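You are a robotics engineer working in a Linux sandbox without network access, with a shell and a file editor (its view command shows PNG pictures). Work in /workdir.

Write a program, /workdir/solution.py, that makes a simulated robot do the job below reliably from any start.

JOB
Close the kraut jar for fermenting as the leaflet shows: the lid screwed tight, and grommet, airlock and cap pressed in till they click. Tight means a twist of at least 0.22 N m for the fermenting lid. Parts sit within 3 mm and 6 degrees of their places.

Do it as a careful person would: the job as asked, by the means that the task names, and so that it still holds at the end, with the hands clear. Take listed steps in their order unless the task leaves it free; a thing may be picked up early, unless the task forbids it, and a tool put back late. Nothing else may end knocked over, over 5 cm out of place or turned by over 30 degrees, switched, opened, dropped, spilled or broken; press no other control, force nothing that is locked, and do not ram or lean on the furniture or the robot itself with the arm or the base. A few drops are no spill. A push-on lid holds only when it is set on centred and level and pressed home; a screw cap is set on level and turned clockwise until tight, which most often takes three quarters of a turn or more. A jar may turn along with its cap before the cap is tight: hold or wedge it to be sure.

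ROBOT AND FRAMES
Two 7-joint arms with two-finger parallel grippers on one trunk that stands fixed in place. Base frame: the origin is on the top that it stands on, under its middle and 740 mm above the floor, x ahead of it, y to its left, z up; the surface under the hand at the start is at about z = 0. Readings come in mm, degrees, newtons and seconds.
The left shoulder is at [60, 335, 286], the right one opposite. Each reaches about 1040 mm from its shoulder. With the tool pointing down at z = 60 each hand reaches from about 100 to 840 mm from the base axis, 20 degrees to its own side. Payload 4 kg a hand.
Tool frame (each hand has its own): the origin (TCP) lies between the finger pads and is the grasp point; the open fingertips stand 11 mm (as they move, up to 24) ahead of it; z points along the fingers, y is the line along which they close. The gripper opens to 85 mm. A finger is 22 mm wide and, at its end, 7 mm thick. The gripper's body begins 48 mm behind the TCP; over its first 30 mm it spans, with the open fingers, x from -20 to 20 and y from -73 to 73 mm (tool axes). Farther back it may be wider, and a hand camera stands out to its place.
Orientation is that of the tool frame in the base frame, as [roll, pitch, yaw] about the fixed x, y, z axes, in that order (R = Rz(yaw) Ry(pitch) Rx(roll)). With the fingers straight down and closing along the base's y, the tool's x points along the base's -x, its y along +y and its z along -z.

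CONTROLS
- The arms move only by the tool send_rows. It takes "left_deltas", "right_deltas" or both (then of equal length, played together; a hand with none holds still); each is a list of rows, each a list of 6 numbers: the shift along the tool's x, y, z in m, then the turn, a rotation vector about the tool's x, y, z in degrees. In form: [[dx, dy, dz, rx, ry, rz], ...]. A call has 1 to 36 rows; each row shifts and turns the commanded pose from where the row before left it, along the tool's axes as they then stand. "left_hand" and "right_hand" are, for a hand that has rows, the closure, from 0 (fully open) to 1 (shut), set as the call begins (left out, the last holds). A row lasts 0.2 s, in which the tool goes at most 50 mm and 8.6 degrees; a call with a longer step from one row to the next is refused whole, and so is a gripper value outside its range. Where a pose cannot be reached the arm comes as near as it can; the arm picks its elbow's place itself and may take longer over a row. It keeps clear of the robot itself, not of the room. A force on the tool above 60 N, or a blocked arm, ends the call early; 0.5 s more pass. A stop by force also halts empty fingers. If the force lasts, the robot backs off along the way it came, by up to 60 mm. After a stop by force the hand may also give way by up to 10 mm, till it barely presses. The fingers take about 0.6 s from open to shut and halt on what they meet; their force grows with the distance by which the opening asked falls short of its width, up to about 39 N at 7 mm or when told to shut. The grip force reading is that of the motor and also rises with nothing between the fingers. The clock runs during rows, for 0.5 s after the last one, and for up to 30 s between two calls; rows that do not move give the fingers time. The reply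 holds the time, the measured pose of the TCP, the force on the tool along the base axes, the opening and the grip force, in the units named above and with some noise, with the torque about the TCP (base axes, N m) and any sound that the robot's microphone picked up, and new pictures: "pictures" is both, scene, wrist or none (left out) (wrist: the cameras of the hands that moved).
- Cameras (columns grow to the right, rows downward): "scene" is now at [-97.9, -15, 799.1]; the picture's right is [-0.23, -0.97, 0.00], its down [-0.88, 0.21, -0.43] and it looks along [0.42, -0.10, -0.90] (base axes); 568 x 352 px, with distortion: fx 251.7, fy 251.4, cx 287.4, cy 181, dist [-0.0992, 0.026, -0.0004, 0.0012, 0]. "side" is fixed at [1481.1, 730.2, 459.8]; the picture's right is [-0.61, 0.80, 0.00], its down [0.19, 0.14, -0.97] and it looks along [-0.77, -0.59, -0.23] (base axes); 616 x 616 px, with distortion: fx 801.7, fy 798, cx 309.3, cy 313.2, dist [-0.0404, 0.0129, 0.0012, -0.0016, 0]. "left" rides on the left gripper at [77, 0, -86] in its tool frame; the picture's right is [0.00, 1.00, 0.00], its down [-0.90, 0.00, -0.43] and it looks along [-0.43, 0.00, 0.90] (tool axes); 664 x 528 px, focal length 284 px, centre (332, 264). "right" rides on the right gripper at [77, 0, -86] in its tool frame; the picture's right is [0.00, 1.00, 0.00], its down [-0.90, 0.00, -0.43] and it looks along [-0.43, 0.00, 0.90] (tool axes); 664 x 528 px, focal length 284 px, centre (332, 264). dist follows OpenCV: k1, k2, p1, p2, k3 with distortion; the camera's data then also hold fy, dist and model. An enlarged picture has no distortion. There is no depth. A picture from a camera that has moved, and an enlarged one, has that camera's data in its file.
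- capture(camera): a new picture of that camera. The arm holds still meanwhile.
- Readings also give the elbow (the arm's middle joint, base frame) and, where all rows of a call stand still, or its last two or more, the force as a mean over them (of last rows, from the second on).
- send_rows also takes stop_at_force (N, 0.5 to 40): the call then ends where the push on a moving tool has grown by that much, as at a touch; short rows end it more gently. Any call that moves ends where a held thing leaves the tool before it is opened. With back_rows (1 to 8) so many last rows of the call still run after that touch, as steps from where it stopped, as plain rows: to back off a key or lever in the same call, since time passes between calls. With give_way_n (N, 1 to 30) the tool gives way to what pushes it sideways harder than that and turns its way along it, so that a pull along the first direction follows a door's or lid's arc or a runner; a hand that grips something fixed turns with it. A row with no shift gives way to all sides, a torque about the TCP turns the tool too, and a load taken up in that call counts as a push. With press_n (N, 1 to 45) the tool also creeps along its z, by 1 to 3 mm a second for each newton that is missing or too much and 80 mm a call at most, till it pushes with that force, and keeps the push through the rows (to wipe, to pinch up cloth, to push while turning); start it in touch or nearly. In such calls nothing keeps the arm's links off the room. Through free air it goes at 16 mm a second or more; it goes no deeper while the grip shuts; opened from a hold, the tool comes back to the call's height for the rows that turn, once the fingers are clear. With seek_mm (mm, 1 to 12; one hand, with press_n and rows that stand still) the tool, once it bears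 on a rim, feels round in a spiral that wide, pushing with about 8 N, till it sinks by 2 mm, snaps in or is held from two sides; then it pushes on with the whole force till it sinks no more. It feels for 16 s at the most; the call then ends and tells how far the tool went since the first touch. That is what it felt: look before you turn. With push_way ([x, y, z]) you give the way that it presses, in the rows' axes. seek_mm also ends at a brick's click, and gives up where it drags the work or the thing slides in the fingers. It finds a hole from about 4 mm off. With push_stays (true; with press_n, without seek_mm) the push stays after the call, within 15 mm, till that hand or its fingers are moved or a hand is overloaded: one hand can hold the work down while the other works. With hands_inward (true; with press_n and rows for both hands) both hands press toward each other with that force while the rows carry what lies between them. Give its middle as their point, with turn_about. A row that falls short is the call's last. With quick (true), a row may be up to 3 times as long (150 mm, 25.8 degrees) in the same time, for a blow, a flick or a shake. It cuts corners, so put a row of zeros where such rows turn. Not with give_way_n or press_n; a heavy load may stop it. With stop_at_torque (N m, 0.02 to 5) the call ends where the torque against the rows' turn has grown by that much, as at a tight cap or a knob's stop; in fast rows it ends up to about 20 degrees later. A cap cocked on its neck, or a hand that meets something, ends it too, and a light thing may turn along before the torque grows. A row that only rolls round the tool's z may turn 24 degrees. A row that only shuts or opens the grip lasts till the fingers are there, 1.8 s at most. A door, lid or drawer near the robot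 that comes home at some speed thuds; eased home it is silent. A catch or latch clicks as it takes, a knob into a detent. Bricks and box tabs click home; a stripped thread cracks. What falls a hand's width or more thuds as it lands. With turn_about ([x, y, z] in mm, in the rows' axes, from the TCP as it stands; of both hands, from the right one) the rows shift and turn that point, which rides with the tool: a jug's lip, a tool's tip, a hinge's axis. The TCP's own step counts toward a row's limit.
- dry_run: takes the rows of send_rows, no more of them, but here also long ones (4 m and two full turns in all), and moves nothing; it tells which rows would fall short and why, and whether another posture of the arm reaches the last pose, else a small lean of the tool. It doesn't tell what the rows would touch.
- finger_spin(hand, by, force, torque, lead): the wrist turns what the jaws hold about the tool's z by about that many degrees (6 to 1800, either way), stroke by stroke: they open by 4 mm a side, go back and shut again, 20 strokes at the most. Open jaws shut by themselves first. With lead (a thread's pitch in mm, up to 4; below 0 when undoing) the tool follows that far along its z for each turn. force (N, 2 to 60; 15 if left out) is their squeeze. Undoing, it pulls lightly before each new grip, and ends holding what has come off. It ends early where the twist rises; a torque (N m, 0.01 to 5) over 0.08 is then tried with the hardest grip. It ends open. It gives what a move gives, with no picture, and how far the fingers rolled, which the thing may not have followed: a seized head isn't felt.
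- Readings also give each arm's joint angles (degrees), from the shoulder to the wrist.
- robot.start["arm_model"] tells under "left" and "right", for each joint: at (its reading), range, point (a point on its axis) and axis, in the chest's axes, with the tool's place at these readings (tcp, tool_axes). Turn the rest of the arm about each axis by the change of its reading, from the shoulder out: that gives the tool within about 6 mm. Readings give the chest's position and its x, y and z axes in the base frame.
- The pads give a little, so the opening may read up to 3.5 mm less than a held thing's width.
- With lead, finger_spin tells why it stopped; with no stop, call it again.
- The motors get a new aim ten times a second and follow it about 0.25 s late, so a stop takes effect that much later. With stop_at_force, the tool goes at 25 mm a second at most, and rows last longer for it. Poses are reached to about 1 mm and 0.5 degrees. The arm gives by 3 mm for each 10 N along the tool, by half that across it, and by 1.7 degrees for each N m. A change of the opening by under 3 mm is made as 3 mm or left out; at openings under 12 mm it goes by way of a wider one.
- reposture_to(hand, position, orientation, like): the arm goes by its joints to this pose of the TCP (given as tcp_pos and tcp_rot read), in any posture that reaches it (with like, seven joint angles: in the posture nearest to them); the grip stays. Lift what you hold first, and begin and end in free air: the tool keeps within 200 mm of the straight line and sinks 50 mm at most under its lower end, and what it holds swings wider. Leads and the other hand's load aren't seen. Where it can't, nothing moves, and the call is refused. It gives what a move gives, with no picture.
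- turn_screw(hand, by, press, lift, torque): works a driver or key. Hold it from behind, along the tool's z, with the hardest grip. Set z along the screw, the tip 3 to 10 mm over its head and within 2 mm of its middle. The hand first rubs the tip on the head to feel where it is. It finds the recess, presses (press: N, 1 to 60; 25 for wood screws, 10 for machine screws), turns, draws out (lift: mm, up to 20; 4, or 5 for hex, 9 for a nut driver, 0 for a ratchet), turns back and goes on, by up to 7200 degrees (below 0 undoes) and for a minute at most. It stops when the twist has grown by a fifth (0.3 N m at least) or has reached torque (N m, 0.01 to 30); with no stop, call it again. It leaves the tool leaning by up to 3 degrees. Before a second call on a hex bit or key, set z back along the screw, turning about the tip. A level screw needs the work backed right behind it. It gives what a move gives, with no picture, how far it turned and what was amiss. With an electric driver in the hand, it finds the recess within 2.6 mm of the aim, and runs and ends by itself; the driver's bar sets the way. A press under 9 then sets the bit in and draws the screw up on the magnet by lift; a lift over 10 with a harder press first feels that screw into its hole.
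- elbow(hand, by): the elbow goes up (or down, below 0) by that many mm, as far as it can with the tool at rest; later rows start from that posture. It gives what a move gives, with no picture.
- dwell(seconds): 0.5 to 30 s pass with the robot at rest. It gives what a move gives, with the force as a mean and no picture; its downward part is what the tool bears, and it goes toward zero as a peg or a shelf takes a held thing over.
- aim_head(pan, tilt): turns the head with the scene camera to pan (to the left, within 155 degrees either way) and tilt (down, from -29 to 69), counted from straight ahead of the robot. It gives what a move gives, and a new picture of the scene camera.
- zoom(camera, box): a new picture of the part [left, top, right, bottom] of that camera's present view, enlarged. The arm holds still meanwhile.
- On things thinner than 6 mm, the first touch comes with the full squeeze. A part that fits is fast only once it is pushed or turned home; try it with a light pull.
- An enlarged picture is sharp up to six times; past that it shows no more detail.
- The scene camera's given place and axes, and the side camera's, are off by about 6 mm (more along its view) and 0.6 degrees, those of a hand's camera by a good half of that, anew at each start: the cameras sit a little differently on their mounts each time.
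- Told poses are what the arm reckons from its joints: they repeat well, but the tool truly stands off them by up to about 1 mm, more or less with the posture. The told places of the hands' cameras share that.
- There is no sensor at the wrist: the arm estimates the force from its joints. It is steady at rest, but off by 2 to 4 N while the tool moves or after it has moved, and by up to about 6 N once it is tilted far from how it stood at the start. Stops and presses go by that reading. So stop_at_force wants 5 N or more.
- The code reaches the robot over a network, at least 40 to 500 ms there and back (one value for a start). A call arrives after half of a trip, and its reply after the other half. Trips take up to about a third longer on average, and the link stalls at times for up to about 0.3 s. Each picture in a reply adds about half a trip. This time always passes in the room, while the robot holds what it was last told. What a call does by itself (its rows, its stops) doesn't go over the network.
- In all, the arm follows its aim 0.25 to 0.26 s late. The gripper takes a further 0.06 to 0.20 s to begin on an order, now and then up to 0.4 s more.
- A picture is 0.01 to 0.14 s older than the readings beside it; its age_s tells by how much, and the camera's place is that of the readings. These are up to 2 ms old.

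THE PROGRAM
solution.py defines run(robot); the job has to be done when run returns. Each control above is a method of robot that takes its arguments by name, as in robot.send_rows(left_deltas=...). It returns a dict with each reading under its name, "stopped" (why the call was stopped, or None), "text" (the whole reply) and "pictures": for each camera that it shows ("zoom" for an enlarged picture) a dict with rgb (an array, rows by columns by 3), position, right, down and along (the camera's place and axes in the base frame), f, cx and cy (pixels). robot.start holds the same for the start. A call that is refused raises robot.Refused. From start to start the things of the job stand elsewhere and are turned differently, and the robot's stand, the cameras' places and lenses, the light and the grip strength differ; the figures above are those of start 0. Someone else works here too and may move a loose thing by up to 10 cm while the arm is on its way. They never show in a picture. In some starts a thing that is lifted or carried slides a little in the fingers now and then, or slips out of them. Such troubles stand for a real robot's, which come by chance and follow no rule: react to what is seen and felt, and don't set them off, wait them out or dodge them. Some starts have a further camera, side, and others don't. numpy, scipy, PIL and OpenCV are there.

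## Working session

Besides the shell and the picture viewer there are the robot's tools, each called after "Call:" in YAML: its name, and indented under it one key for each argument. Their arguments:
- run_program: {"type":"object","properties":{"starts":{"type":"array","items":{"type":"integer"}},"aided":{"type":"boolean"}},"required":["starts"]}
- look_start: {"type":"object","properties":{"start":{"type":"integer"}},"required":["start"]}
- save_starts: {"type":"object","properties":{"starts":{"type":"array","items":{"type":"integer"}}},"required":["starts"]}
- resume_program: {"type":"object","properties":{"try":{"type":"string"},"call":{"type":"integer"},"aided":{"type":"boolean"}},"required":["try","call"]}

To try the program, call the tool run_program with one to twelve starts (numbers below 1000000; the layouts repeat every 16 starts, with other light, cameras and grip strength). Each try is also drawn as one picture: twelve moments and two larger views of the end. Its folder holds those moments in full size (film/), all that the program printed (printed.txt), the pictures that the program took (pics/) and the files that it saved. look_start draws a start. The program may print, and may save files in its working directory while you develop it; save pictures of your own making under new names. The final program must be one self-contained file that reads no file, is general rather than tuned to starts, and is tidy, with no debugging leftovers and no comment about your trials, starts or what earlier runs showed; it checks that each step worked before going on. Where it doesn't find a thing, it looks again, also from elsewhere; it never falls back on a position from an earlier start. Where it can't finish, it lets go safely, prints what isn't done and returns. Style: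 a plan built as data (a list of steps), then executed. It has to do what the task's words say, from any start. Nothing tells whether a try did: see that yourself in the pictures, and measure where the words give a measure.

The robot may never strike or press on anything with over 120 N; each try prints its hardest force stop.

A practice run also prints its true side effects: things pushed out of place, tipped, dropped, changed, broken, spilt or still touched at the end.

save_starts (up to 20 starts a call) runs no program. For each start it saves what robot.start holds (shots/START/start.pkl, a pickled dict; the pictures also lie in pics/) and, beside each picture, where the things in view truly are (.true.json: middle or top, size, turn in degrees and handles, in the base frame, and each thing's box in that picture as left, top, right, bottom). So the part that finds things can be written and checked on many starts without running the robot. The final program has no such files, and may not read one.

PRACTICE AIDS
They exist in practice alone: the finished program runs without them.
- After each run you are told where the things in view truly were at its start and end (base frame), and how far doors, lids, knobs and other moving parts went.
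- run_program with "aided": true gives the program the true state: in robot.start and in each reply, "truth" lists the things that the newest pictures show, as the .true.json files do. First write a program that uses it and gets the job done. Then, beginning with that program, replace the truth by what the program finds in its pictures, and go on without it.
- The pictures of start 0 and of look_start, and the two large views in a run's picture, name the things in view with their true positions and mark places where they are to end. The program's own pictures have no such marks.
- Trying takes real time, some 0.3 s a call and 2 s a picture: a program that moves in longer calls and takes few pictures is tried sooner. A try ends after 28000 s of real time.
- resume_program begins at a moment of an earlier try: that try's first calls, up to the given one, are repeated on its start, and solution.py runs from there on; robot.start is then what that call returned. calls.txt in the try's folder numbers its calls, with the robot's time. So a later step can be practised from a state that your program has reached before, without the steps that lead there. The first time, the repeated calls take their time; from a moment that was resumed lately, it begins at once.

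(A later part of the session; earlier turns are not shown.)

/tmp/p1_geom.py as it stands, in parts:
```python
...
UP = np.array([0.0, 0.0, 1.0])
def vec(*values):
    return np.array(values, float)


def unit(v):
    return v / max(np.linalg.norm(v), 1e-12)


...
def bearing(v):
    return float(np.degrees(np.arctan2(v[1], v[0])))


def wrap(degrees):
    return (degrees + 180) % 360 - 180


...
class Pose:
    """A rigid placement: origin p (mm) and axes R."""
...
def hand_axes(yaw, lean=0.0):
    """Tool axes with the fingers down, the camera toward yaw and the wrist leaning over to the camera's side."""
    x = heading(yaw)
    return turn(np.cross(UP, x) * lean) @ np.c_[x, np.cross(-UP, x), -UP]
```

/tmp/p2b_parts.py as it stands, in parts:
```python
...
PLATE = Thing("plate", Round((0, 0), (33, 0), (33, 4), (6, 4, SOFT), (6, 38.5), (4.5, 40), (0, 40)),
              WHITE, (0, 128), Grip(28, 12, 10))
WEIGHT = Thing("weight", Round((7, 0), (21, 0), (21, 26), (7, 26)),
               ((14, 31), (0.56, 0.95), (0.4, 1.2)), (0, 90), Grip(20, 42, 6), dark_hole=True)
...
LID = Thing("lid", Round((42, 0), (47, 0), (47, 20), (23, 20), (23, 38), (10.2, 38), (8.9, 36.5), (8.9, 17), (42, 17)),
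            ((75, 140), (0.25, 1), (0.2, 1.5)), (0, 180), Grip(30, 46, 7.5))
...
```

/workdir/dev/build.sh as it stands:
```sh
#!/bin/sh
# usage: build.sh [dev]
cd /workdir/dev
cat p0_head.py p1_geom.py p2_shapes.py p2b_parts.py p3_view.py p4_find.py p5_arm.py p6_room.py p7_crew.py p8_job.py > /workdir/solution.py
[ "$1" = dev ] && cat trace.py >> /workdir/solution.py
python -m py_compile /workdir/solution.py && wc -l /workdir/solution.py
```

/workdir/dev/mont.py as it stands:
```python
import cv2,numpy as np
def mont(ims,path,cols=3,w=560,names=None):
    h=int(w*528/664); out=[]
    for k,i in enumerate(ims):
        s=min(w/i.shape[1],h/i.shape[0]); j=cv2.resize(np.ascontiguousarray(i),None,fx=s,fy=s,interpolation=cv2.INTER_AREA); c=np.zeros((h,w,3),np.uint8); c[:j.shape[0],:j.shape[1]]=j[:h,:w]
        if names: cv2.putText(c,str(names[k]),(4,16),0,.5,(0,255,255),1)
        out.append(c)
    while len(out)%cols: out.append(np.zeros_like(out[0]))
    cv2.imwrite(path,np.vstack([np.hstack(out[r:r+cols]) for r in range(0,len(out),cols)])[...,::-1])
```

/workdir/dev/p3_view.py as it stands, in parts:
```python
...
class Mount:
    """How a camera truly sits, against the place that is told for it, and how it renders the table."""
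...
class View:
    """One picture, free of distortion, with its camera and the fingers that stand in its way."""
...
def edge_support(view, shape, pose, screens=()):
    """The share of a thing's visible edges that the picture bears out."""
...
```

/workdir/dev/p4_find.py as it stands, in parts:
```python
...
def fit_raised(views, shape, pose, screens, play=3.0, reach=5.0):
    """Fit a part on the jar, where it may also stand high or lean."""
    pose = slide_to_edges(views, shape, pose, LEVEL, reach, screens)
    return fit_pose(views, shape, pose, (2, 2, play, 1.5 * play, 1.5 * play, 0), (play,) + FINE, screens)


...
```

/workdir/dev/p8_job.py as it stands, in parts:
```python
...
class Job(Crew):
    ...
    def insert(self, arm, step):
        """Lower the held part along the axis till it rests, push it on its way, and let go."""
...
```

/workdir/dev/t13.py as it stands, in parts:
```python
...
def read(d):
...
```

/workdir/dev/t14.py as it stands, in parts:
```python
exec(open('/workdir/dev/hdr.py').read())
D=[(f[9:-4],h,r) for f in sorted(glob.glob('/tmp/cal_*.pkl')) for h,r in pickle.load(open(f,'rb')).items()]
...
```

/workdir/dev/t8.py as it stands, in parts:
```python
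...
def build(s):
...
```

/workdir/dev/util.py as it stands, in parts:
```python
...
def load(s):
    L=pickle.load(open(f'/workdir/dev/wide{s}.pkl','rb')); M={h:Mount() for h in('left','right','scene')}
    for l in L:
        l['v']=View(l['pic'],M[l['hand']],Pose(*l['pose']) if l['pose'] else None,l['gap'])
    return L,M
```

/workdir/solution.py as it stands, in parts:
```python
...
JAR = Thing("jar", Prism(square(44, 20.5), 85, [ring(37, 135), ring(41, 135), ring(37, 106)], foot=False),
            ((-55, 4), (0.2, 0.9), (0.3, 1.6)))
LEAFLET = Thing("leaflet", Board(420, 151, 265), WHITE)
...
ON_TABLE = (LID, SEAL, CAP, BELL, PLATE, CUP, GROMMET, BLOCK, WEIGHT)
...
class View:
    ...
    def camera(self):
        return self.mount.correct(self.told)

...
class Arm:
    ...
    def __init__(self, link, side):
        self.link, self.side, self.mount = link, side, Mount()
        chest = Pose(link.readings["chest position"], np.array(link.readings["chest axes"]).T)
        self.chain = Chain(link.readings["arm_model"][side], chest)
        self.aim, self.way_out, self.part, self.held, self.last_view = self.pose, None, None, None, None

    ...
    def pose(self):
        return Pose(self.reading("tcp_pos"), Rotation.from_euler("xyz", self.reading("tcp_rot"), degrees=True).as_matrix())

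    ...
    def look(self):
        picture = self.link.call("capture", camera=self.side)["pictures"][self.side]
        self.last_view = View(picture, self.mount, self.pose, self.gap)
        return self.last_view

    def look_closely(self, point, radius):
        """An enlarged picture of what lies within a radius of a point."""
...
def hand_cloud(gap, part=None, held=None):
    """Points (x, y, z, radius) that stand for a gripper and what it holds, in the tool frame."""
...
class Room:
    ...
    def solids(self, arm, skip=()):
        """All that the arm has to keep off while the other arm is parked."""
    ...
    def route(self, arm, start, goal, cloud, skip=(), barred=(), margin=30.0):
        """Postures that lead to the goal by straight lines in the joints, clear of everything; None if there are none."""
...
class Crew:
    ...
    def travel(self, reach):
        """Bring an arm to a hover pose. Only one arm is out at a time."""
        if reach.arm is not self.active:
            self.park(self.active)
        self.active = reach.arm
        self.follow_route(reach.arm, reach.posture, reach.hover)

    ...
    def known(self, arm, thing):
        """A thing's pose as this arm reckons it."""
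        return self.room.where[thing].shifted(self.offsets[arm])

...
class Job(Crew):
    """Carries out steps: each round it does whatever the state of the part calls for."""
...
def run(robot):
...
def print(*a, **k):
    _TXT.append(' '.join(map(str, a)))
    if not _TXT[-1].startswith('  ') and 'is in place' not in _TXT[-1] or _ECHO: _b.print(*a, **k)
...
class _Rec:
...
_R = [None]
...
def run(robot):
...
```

View /tmp/m.png

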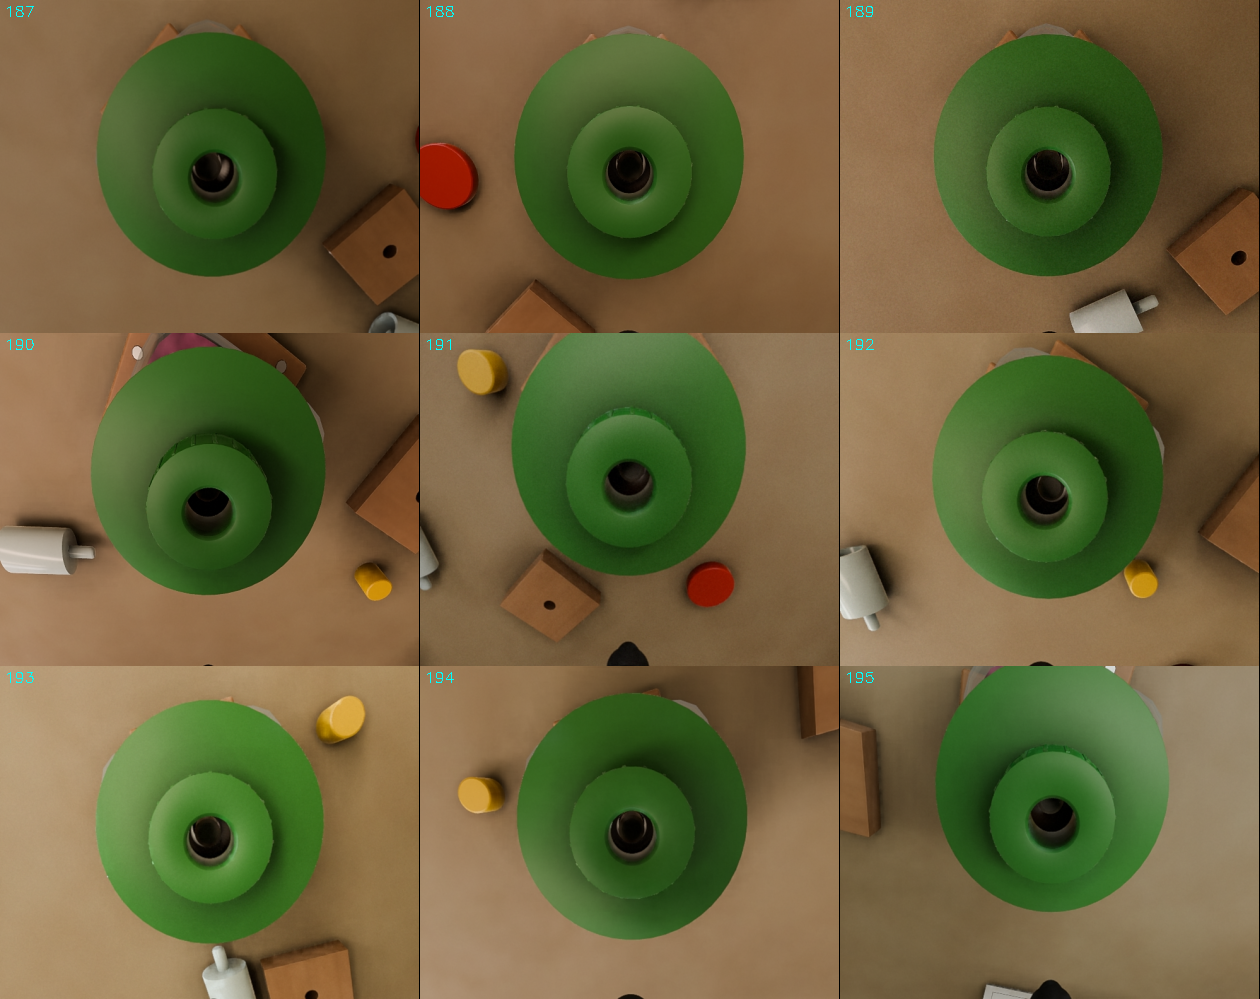

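```bash
cd /workdir; cat dev/mkprobe.py dev/replay.py dev/probe_head.py dev/ed.py dev/hdr.py; sed -n 1,94p dev/p3_view.py
```

```text
"""mkprobe.py RUN a b marks... : solution.py that repeats calls a+1..b (no pictures) and prints the truth after the marked calls"""
import sys,pickle,glob
L=pickle.load(open(glob.glob('/workdir/runs/%s*'%sys.argv[1])[0]+'/rec.pkl','rb'))
a,b=int(sys.argv[2]),int(sys.argv[3]); marks=list(map(int,sys.argv[4:]))
calls=[(i,L[i][0],L[i][1]) for i in range(a+1,b+1) if not isinstance(L[i][2],str)]
open('/workdir/solution.py','w').write('''
CALLS=%r
MARKS=%r
def show(robot,i,h):
    r=robot.capture(camera='scene'); t={x['name'].split()[-1]:x for x in r['truth']}
    r=robot.capture(camera=h); t.update({x['name'].split()[-1]:x for x in r['truth']})
    print(i,*['%%s %%s y%%s t%%s'%%(n,t[n]['centre'],t[n]['yaw'],t[n]['tilt']) for n in('seal','jar','lid') if n in t])
def run(robot):
    h='right'
    show(robot,'start',h)
    for i,n,k in CALLS:
        h=k.get('hand') or k.get('camera') or ('left' if 'left_deltas' in k else 'right')
        if n not in('zoom','capture'):
            r=getattr(robot,n)(**k); print('   ',i,n,r[h+'_tcp_pos'],r[h+'_wrist_force'],r[h+'_finger_gap'],r[h+'_grip_force'],r.get('heard') or '',r['stopped'] or '')
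        if i in MARKS: show(robot,i,h)
'''%(calls,marks))
"""replay.py RUN [last_call] : rerun the run's own solution.py on its recorded replies; saves measurement records to /tmp/meas_RUN.pkl-like overlays"""
import sys,pickle,glob,cv2,numpy as np
run_dir=glob.glob('/workdir/runs/%s*'%sys.argv[1])[0]
import os; src=open('/workdir/solution.py' if os.environ.get('NEW') else run_dir+'/solution.py').read()
exec(src); exec(open('/workdir/dev/draw.py').read()); exec(open('/workdir/dev/mont.py').read())
LOG=pickle.load(open(run_dir+'/rec.pkl','rb')); LAST=int(sys.argv[2]) if len(sys.argv)>2 else len(LOG); FIRST=int(sys.argv[3]) if len(sys.argv)>3 else 0
FILES=[f for f in sorted(glob.glob(run_dir+'/pics/*.png'),key=lambda f:int(f.split('/')[-1].split('_')[0])) if '/000_' not in f]
def unpack(r,first=False):
    return dict(r,pictures={k:dict(p,rgb=cv2.imread(run_dir+'/pics/000_%s.png'%k if first else FILES.pop(0))[...,::-1].copy()) for k,p in r['pictures'].items()})
class End(BaseException): pass
class Fake:
    replay=True
    class Refused(Exception): pass
    def __init__(s): s.start=unpack(LOG[0][2],True); s.i=0
    def __getattr__(s,name):
        def f(**k):
            s.i+=1
            if s.i>=min(LAST+1,len(LOG)): raise End
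            n,_,r=LOG[s.i]
            if n!=name: print('DIVERGED',s.i,n,name); raise End
            if isinstance(r,str): raise s.Refused(r)
            return unpack(r)
        return f
F=Fake(); SHOTS={}; _match=match
def match(view,thing,pose,screens=()):
    r=_match(view,thing,pose,screens)
    if view.f>400 and F.i>=FIRST: SHOTS[id(view)]=(F.i,view,thing,pose,screens,r)
    return r
try: run(F)
except End: pass
S=list(SHOTS.values())
for k in range(0,len(S),12):
    mont([overlay(v,[(t.shape,p)],sc) for i,v,t,p,sc,r in S[k:k+12]],'/tmp/r%d.png'%(k//12),4,480,['#%d %s %.2f sup %.2f'%(i,t.name,r,edge_support(v,t.shape,p,sc)) for i,v,t,p,sc,r in S[k:k+12]])
print(len(S),'overlays')
import numpy as np
from scipy.spatial.transform import Rotation as Ro
np.set_printoptions(precision=1,suppress=True,linewidth=200)
class P:
    def __init__(s,robot,h,p,rot):
        s.r,s.h=robot,h; s.aim=np.array(p,float); s.R=Ro.from_euler('xyz',rot,degrees=True).as_matrix(); s.last=None
    def go(s,p,pace=10,**k):
        p=np.array(p,float); d=p-s.aim; n=int(max(1,np.ceil(np.linalg.norm(d)/pace)))
        r=s.r.send_rows(**{s.h+'_deltas':[list(s.R.T@d/1000/n)+[0,0,0]]*n},**k)
        s.pos=np.array(r[s.h+'_tcp_pos']); s.aim=s.pos.copy() if r['stopped'] else p; s.reply=r
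        return r
    def hand(s,gap,**k): s.reply=s.r.send_rows(**{s.h+'_deltas':[[0]*6],s.h+'_hand':1-gap/85},**k); s.pos=np.array(s.reply[s.h+'_tcp_pos'])
    def roll(s,deg):
        s.r.send_rows(**{s.h+'_deltas':[[0,0,0,0,0,deg/2]]*2}); s.R=s.R@Ro.from_euler('z',deg,degrees=True).as_matrix()
    def see(s,label,extra=('lid',)):
        r=s.reply if s.reply.get('pictures') else s.r.capture(camera='scene')
        t={x['name'].split()[-1]:x for x in r['truth']}
        off=(np.array(t['plate']['centre'])-t['jar']['centre'])[:2]; d=off-(off if s.last is None else s.last); s.last=off
        print(label,'kick',d,'at',off,*[t[e]['centre'][2] for e in extra+('jar',) if e in t],s.pos,s.reply.get('heard') or '')
class F:
    def __init__(s,f): s.f='/workdir/dev/'+f; s.s=open(s.f).read()
    def __call__(s,a,b):
        assert s.s.count(a)==1,(s.s.count(a),a)
        s.s=s.s.replace(a,b); open(s.f,'w').write(s.s)
exec('\n'.join(open(f'/workdir/dev/{f}.py').read() for f in 'p0_head p1_geom p2_shapes p2b_parts p3_view p4_find p5_arm p6_room draw mont util'.split()))
SHAPES={t.name:t.shape for t in ON_TABLE+(JAR,)}
# ----------------------------------------------------------------------------- pictures

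TABLE_RGB = vec(165, 135, 100)


class Mount:
    """How a camera truly sits, against the place that is told for it, and how it renders the table."""

    def __init__(self):
        self.error = np.zeros(6)
        self.table_rgb = None

    def correct(self, told):
        return told @ Pose(self.error[:3], turn(self.error[3:]))


class View:
    """One picture, free of distortion, with its camera and the fingers that stand in its way."""

    def __init__(self, picture, mount, tool=None, gap=None):
        self.f, self.centre = picture["f"], vec(picture["cx"], picture["cy"])
        self.rgb = np.ascontiguousarray(picture["rgb"])
        if picture.get("dist") is not None:
            lens = np.array([[self.f, 0, self.centre[0]], [0, picture.get("fy", self.f), self.centre[1]], [0, 0, 1]])
            plain = lens.copy()
            plain[1, 1] = self.f
            self.rgb = cv2.undistort(self.rgb, lens, np.array(picture["dist"], float), None, plain)
        u, _, vt = np.linalg.svd(np.c_[picture["right"], picture["down"], picture["along"]])
        self.told = Pose(picture["position"], u @ vt)
        self.mount, self.tool, self.gap = mount, tool, gap
        self.size = np.array(self.rgb.shape[1::-1])
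        self.smooth = cv2.GaussianBlur(np.sqrt(self.rgb.astype(np.float32) / 255), (0, 0), 0.8)
        self.table_rgb = mount.table_rgb = self.table_colour()

    def table_colour(self):
        """The table's colour just ahead of the robot; a narrow view keeps what its camera saw last."""
        places = np.mgrid[100:700:12, -200:200:12, 0:1].reshape(3, -1).T
        places = places[self.shows(places)]
        last = self.mount.table_rgb
        if len(places) < 60 or (last is not None and self.f > self.size[0]):
            return TABLE_RGB if last is None else last
        colours = self.sample(self.project(places)[None], self.rgb)[0] + 1.0
        if last is not None:
            ratios = np.log(colours / last)
            colours = colours[(np.ptp(ratios, axis=1) < 0.2) & (np.abs(ratios[:, 1]) < 0.5)]
        return np.median(colours, 0) if len(colours) >= 40 else last

    @cached_property
    def hsv(self):
        """Hue (-60 to 300), saturation and brightness, balanced so that the table has brightness 1."""
        balanced = self.smooth ** 2 * (255 * TABLE_RGB / self.table_rgb / TABLE_RGB[0]).astype(np.float32)
        hsv = cv2.cvtColor(balanced, cv2.COLOR_RGB2HSV)
        hsv[..., 0] = (hsv[..., 0] + 60) % 360 - 60
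        return hsv

    def coloured(self, colour):
        low, high = np.array(colour, float).T
        return cv2.inRange(self.hsv, low, high) > 0

    @property
    def camera(self):
        return self.mount.correct(self.told)

    def project(self, points, camera=None):
        local = (camera or self.camera).local(points)
        return local[..., :2] / np.maximum(local[..., 2:], 1.0) * self.f + self.centre - 0.5

    def on_level(self, pixels, z):
        """Where the rays through these pixels meet the height z."""
        camera, pixels = self.camera, np.asarray(pixels, float)
        rays = np.concatenate([(pixels + 0.5 - self.centre) / self.f, np.ones(pixels.shape[:-1] + (1,))], -1)
        rays = rays @ camera.R.T
        return camera.p + rays * (z - camera.p[2]) / np.minimum(rays[..., 2:], -1e-3)

    def scale(self, point):
        """Pixels per mm at a point."""
        return self.f / max(self.camera.local(point)[2], 1.0)

    def shows(self, points, border=2):
        pixels = self.project(points)
        inside = ((pixels > border) & (pixels < self.size - 1 - border)).all(-1)
        if self.tool is None:
            return inside
        return inside & ~behind_fingers(self.tool.local(points), self.tool.local(self.camera.p), self.gap)

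    def sample(self, pixels, image=None):
        pixels = np.asarray(pixels, np.float32)
        flat = pixels.reshape(-1, pixels.shape[-2], 2)
        image = self.smooth if image is None else image
        values = cv2.remap(image, flat[..., 0], flat[..., 1], cv2.INTER_LINEAR, borderMode=cv2.BORDER_REPLICATE)
        return values.reshape(pixels.shape[:-1] + image.shape[2:])

    def cover(self, shape, pose):
        """The mask of the pixels that a thing covers."""
```

```bash
cd /workdir; cat > dev/mkresume.py <<'E'
"""mkresume.py RUN CALL BODYFILE : solution.py (dev build) that starts with the Job's state as it was at that call of RUN, then runs BODYFILE's probe(job, robot)"""
import sys,pickle,glob,cv2,numpy as np,os,subprocess
run_dir=glob.glob('/workdir/runs/%s*'%sys.argv[1])[0]; LAST=int(sys.argv[2]); body=open(sys.argv[3]).read()
cache='/workdir/dev/state_%s_%d.txt'%(run_dir.split('/')[-1],LAST)
if not os.path.exists(cache):
    exec(open(run_dir+'/solution.py').read())
    LOG=pickle.load(open(run_dir+'/rec.pkl','rb'))
    FILES=[f for f in sorted(glob.glob(run_dir+'/pics/*.png'),key=lambda f:int(f.split('/')[-1].split('_')[0])) if '/000_' not in f]
    def unpack(r,first=False):
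        return dict(r,pictures={k:dict(p,rgb=cv2.imread(run_dir+'/pics/000_%s.png'%k if first else FILES.pop(0))[...,::-1].copy()) for k,p in r['pictures'].items()})
    class End(BaseException): pass
    class Quiet:
        class Refused(Exception): pass
        def __init__(s): s.start=unpack(LOG[0][2],True); s.i=0
        def __getattr__(s,name):
            def f(**k):
                s.i+=1
                if s.i>LAST: raise End
                n,_,r=LOG[s.i]
                if n!=name: raise SystemExit('DIVERGED %d'%s.i)
                if isinstance(r,str): raise s.Refused(r)
                return unpack(r)
            return f
    JOBS=[]; _i=Job.__init__
    def init(s,r): _i(s,r); JOBS.append(s)
    Job.__init__=init; _R[0]=_Rec(Quiet()); print=lambda *a,**k:None
    try: _run(_R[0])
    except End: pass
    j=JOBS[0]; P=lambda p:None if p is None else (p.p.tolist(),p.R.tolist())
    st=dict(model=LOG[0][2]['arm_model'],where={t.name:P(p) for t,p in j.room.where.items()},stack=[t.name for t in j.room.stack],marks=[list(map(float,m)) for m in j.room.marks],
        active=j.active.side,arms={a.side:dict(error=a.mount.error.tolist(),rgb=a.mount.table_rgb.tolist(),offset=j.offsets[a].tolist()) for a in j.arms})
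    open(cache,'w').write(repr(st))
subprocess.run(['sh','/workdir/dev/build.sh','dev'])
open('/workdir/solution.py','a').write('''
STATE=%s
def _run(robot):
    robot.start=dict(robot.start,arm_model=STATE['model'])
    job=Job(robot); T={t.name:t for t in ON_TABLE+(JAR,LEAFLET)}; room=job.room
    room.where={T[n]:Pose(np.array(p),np.array(R)) for n,(p,R) in STATE['where'].items()}; room.stack=[T[n] for n in STATE['stack']]; room.marks=[np.array(m) for m in STATE['marks']]
    for a in job.arms:
        s=STATE['arms'][a.side]; a.mount.error=np.array(s['error']); a.mount.table_rgb=np.array(s['rgb']); job.offsets[a]=np.array(s['offset']); a.look()
        if a.side==STATE['active']: job.active=a
    probe(job,robot)
'''%open(cache).read()+body)
E
cat > /tmp/b1.py <<'E'
def probe(job,robot):
    arm=job.active; jar=job.known(arm,JAR).p; out=[]
    for z,back,lean in((140,80,0),(165,110,0),(130,75,-20),(130,75,20)):
        n=0
        for yaw in sorted(range(0,360,45),key=lambda y:abs(wrap(y-bearing(jar-arm.chain.shoulder)))):
            R=hand_axes(yaw,lean); tool=Pose(jar+UP*z+back*unit(R[:,0]*[1,1,0]),R)
            reach=job.room.reach(arm,tool,tool,hand_cloud(85),job.room.solids(arm),least=15)
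            if reach and job.room.route(arm,arm.posture,reach.posture,hand_cloud(85)):
                job.travel(reach); v=arm.look_closely(jar+UP*95,55); n+=1
                out.append((z,back,lean,yaw,v.rgb,v.f,v.centre,v.camera.p,v.camera.R,arm.pose.p,arm.pose.R))
                if n==3: break
        print('views',z,back,lean,n)
    _pk.dump((out,{t.name:(job.known(arm,t).p,job.known(arm,t).R) for t in job.room.stack}),open('side.pkl','wb'))
E
time python dev/mkresume.py 070_start191 208 /tmp/b1.py; grep -n "def hand_axes" -A5 dev/p1_geom.py
```

```text
2047 /workdir/solution.py
83:def hand_axes(yaw, lean=0.0):
84-    """Tool axes with the fingers down, the camera toward yaw and the wrist leaning over to the camera's side."""
85-    x = heading(yaw)
86-    return turn(np.cross(UP, x) * lean) @ np.c_[x, np.cross(-UP, x), -UP]
87-
88-
real	0m46.142s
user	0m46.157s
sys	0m0.701s
```

Call:
resume_program:
  try: "070_start191"
  call: 208
  aided: true

```text
start 191: the program ran to its end; ended at 533 s after 34 calls; force stops 0; side effects: none; picture: runs/071_start191/film.png
truly, at the start (base frame, mm): stemmed press plate middle [274.0, 81.0, 20.0], turned -86.0 degrees; stoneware weight middle [460.0, 66.0, 13.0], turned 168.0 degrees; lip seal middle [568.0, -48.0, 6.0], turned -157.0 degrees; airlock bell middle [344.0, 27.0, 16.0], turned -165.0 degrees; fermenting lid middle [639.0, 99.0, 19.0], turned -28.0 degrees; rubber grommet middle [279.0, -287.0, 10.0], turned 126.0 degrees; airlock cup middle [182.0, 11.0, 19.0], turned 163.0 degrees; airlock cap middle [349.0, -214.0, 7.0], turned -102.0 degrees; square kraut jar middle [388.0, -60.0, 68.0], turned 180.0 degrees; airlock block middle [228.0, -110.0, 12.0], turned 180.0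 degrees; fermenting jar leaflet middle [704.0, -371.0, 133.0], turned -178.0 degrees
truly, at the end (base frame, mm): stemmed press plate middle [388.0, -62.0, 105.0], turned -117.0 degrees; stoneware weight middle [388.0, -63.0, 102.0], turned 155.0 degrees; lip seal middle [388.0, -60.0, 132.0], turned -155.0 degrees; airlock bell middle [344.0, 27.0, 16.0], turned -165.0 degrees; fermenting lid middle [388.0, -60.0, 141.0], turned 114.0 degrees; rubber grommet middle [279.0, -287.0, 10.0], turned 126.0 degrees; airlock cup middle [182.0, 11.0, 19.0], turned 163.0 degrees; airlock cap middle [349.0, -214.0, 7.0], turned -102.0 degrees; square kraut jar middle [388.0, -60.0, 68.0], turned -178.0 degrees; airlock block middle [228.0, -110.0, 12.0], turned 180.0 degrees; fermenting jar leaflet middle [704.0, -371.0, 133.0], turned -178.0 degrees
views 140 80 0 3
views 165 110 0 3
views 130 75 -20 3
views 130 75 20 3
calls 35 robot t 533.0 cpu 1 heard []
```

```bash
cd /workdir; python - <<'E'
import pickle,sys
sys.path.insert(0,'dev')
from mont import mont
out,st=pickle.load(open('runs/071_start191/side.pkl','rb'))
mont([o[4] for o in out],'/tmp/m.png',3,420,['%d %d %d yaw%d'%o[:4] for o in out])
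E
```

```text
(no output)
```

View /tmp/m.png

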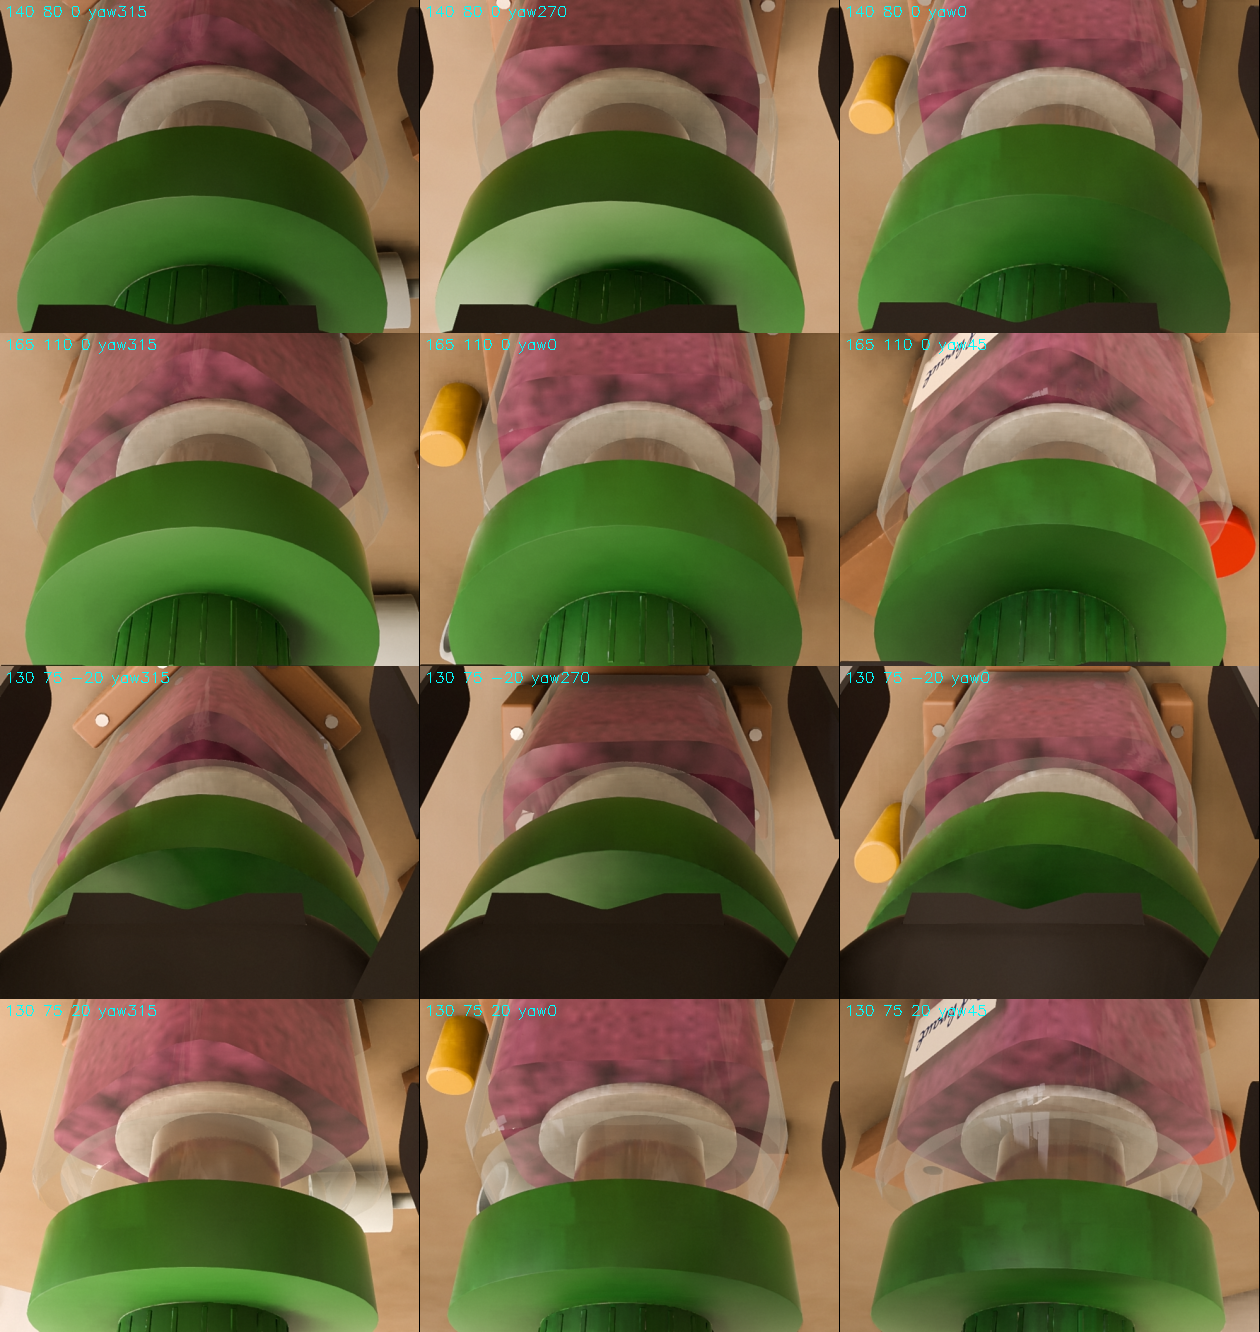

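```bash
cd /workdir; cat > dev/t19.py <<'E'
exec(open('/workdir/dev/hdr.py').read())
import pickle,sys
out,st=pickle.load(open('runs/071_start191/side.pkl','rb'))
W={n:Pose(*v) for n,v in st.items()}
print({n:p.p.round(1) for n,p in W.items()})
V=[]
for z,back,lean,yaw,rgb,f,c,cp,cR,tp,tR in out:
    v=View(dict(f=f,cx=c[0],cy=c[1],rgb=rgb,position=cp,right=cR[:,0],down=cR[:,1],along=cR[:,2]),Mount(),Pose(tp,tR),85); V.append(v)
    lid=fit_raised([v],LID.shape,W['lid'],[],play=0.02,reach=3)
    sc=[(LID.shape,lid),(WEIGHT.shape,W['weight'])]
    pl=fit_raised([v],PLATE.shape,W['plate'],sc,play=0.02,reach=4)
    wt=fit_raised([v],WEIGHT.shape,Pose(vec(*pl.p[:2],89)),[(LID.shape,lid)],play=0.02,reach=2)
    print(z,back,lean,yaw,'lid',(lid.p-W['jar'].p)[:2].round(1),'%.2f'%edge_support(v,LID.shape,lid),'plate-jar',(pl.p-W['jar'].p)[:2].round(1),'plate-lid',(pl.p-lid.p)[:2].round(1),'%.2f'%edge_support(v,PLATE.shape,pl,sc),'wt-lid',(wt.p-lid.p)[:2].round(1),'%.2f'%edge_support(v,WEIGHT.shape,wt,sc[:1]))
for a,b in((1,2),(3,5),(9,11)):
    vs=[V[a],V[b]]
    for play in(3,0.3):
        lid=fit_raised(vs,LID.shape,W['lid'],[],play=play,reach=3); sc=[(LID.shape,lid),(WEIGHT.shape,W['weight'])]
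        pl=fit_raised(vs,PLATE.shape,W['plate'],sc,play=play)
        print(a,b,play,'lid',(lid.p-W['jar'].p).round(1),'plate',(pl.p-W['jar'].p).round(1),(pl.p-lid.p)[:2].round(1),[round(edge_support(v,PLATE.shape,pl,sc),2) for v in vs])
E
python dev/t19.py
```

```text
{'jar': array([386.6, -61. ,   0. ]), 'plate': array([386.4, -61.7,  85.3]), 'weight': array([387.5, -59.8,  88.3]), 'seal': array([386.7, -61.7, 125.9]), 'lid': array([386.9, -60.7, 121.7])}
140 80 0 315 lid [-0.1  1.2] 0.96 plate-jar [ 0.4 -1.3] plate-lid [ 0.4 -2.4] 0.76 wt-lid [ 0.4 -3.1] 0.79
140 80 0 270 lid [0.7 0.6] 0.96 plate-jar [ 0.7 -1.8] plate-lid [ 0.  -2.5] 0.78 wt-lid [ 0.2 -3. ] 0.86
140 80 0 0 lid [-0.5  0.7] 0.95 plate-jar [ 0.2 -1.3] plate-lid [ 0.7 -2. ] 0.81 wt-lid [ 0.6 -2.8] 0.83
165 110 0 315 lid [0.8 0.9] 0.98 plate-jar [ 1.4 -1.6] plate-lid [ 0.6 -2.5] 0.75 wt-lid [ 0.6 -3.1] 0.87
165 110 0 0 lid [-0.6  0.8] 0.96 plate-jar [ 0.1 -1.1] plate-lid [ 0.7 -2. ] 0.82 wt-lid [ 0.6 -2.8] 0.85
165 110 0 45 lid [-1.2 -0.4] 0.93 plate-jar [-0.5 -1.6] plate-lid [ 0.7 -1.2] 0.88 wt-lid [ 0.6 -2.2] 0.86
130 75 -20 315 lid [-0.1  0.9] 0.98 plate-jar [ 1.6 -3.1] plate-lid [ 1.7 -4. ] 0.59 wt-lid [ 1.7 -4. ] 0.00
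130 75 -20 270 lid [0.4 0.6] 0.99 plate-jar [ 0.5 -1.7] plate-lid [ 0.1 -2.3] 0.79 wt-lid [ 0.1 -2.3] 0.00
130 75 -20 0 lid [-0.7  0.6] 0.97 plate-jar [-0.1 -1.2] plate-lid [ 0.6 -1.9] 0.81 wt-lid [ 0.6 -1.9] 0.00
130 75 20 315 lid [-0.3  1.4] 0.97 plate-jar [ 0.4 -1.4] plate-lid [ 0.7 -2.8] 0.80 wt-lid [ 0.6 -3.3] 0.91
130 75 20 0 lid [-1.7  0.7] 0.83 plate-jar [-0.1 -1.3] plate-lid [ 1.6 -1.9] 0.84 wt-lid [ 1.3 -2.7] 0.89
130 75 20 45 lid [-2.2 -1.1] 0.76 plate-jar [-0.4 -1.9] plate-lid [ 1.8 -0.8] 0.89 wt-lid [ 1.6 -1.8] 0.87
1 2 3 lid [  0.7   0.5 122.6] plate [ 0.7 -1.3 85.4] [ 0.  -1.8] [0.73, 0.82]
1 2 0.3 lid [  0.7   0.5 122.5] plate [ 0.7 -1.4 85.4] [ 0. -2.] [0.74, 0.78]
3 5 3 lid [  0.7   1.1 122.6] plate [ 0.3 -0.9 83.5] [-0.4 -2. ] [0.7, 0.72]
3 5 0.3 lid [  0.8   0.9 122.4] plate [ 1.3 -1.5 85.2] [ 0.5 -2.4] [0.75, 0.41]
9 11 3 lid [ -0.    1.1 122.7] plate [ 0.4 -1.3 85.6] [ 0.5 -2.4] [0.67, 0.88]
9 11 0.3 lid [ -0.    1.1 122.5] plate [ 0.4 -1.3 85.6] [ 0.5 -2.4] [0.68, 0.87]
```

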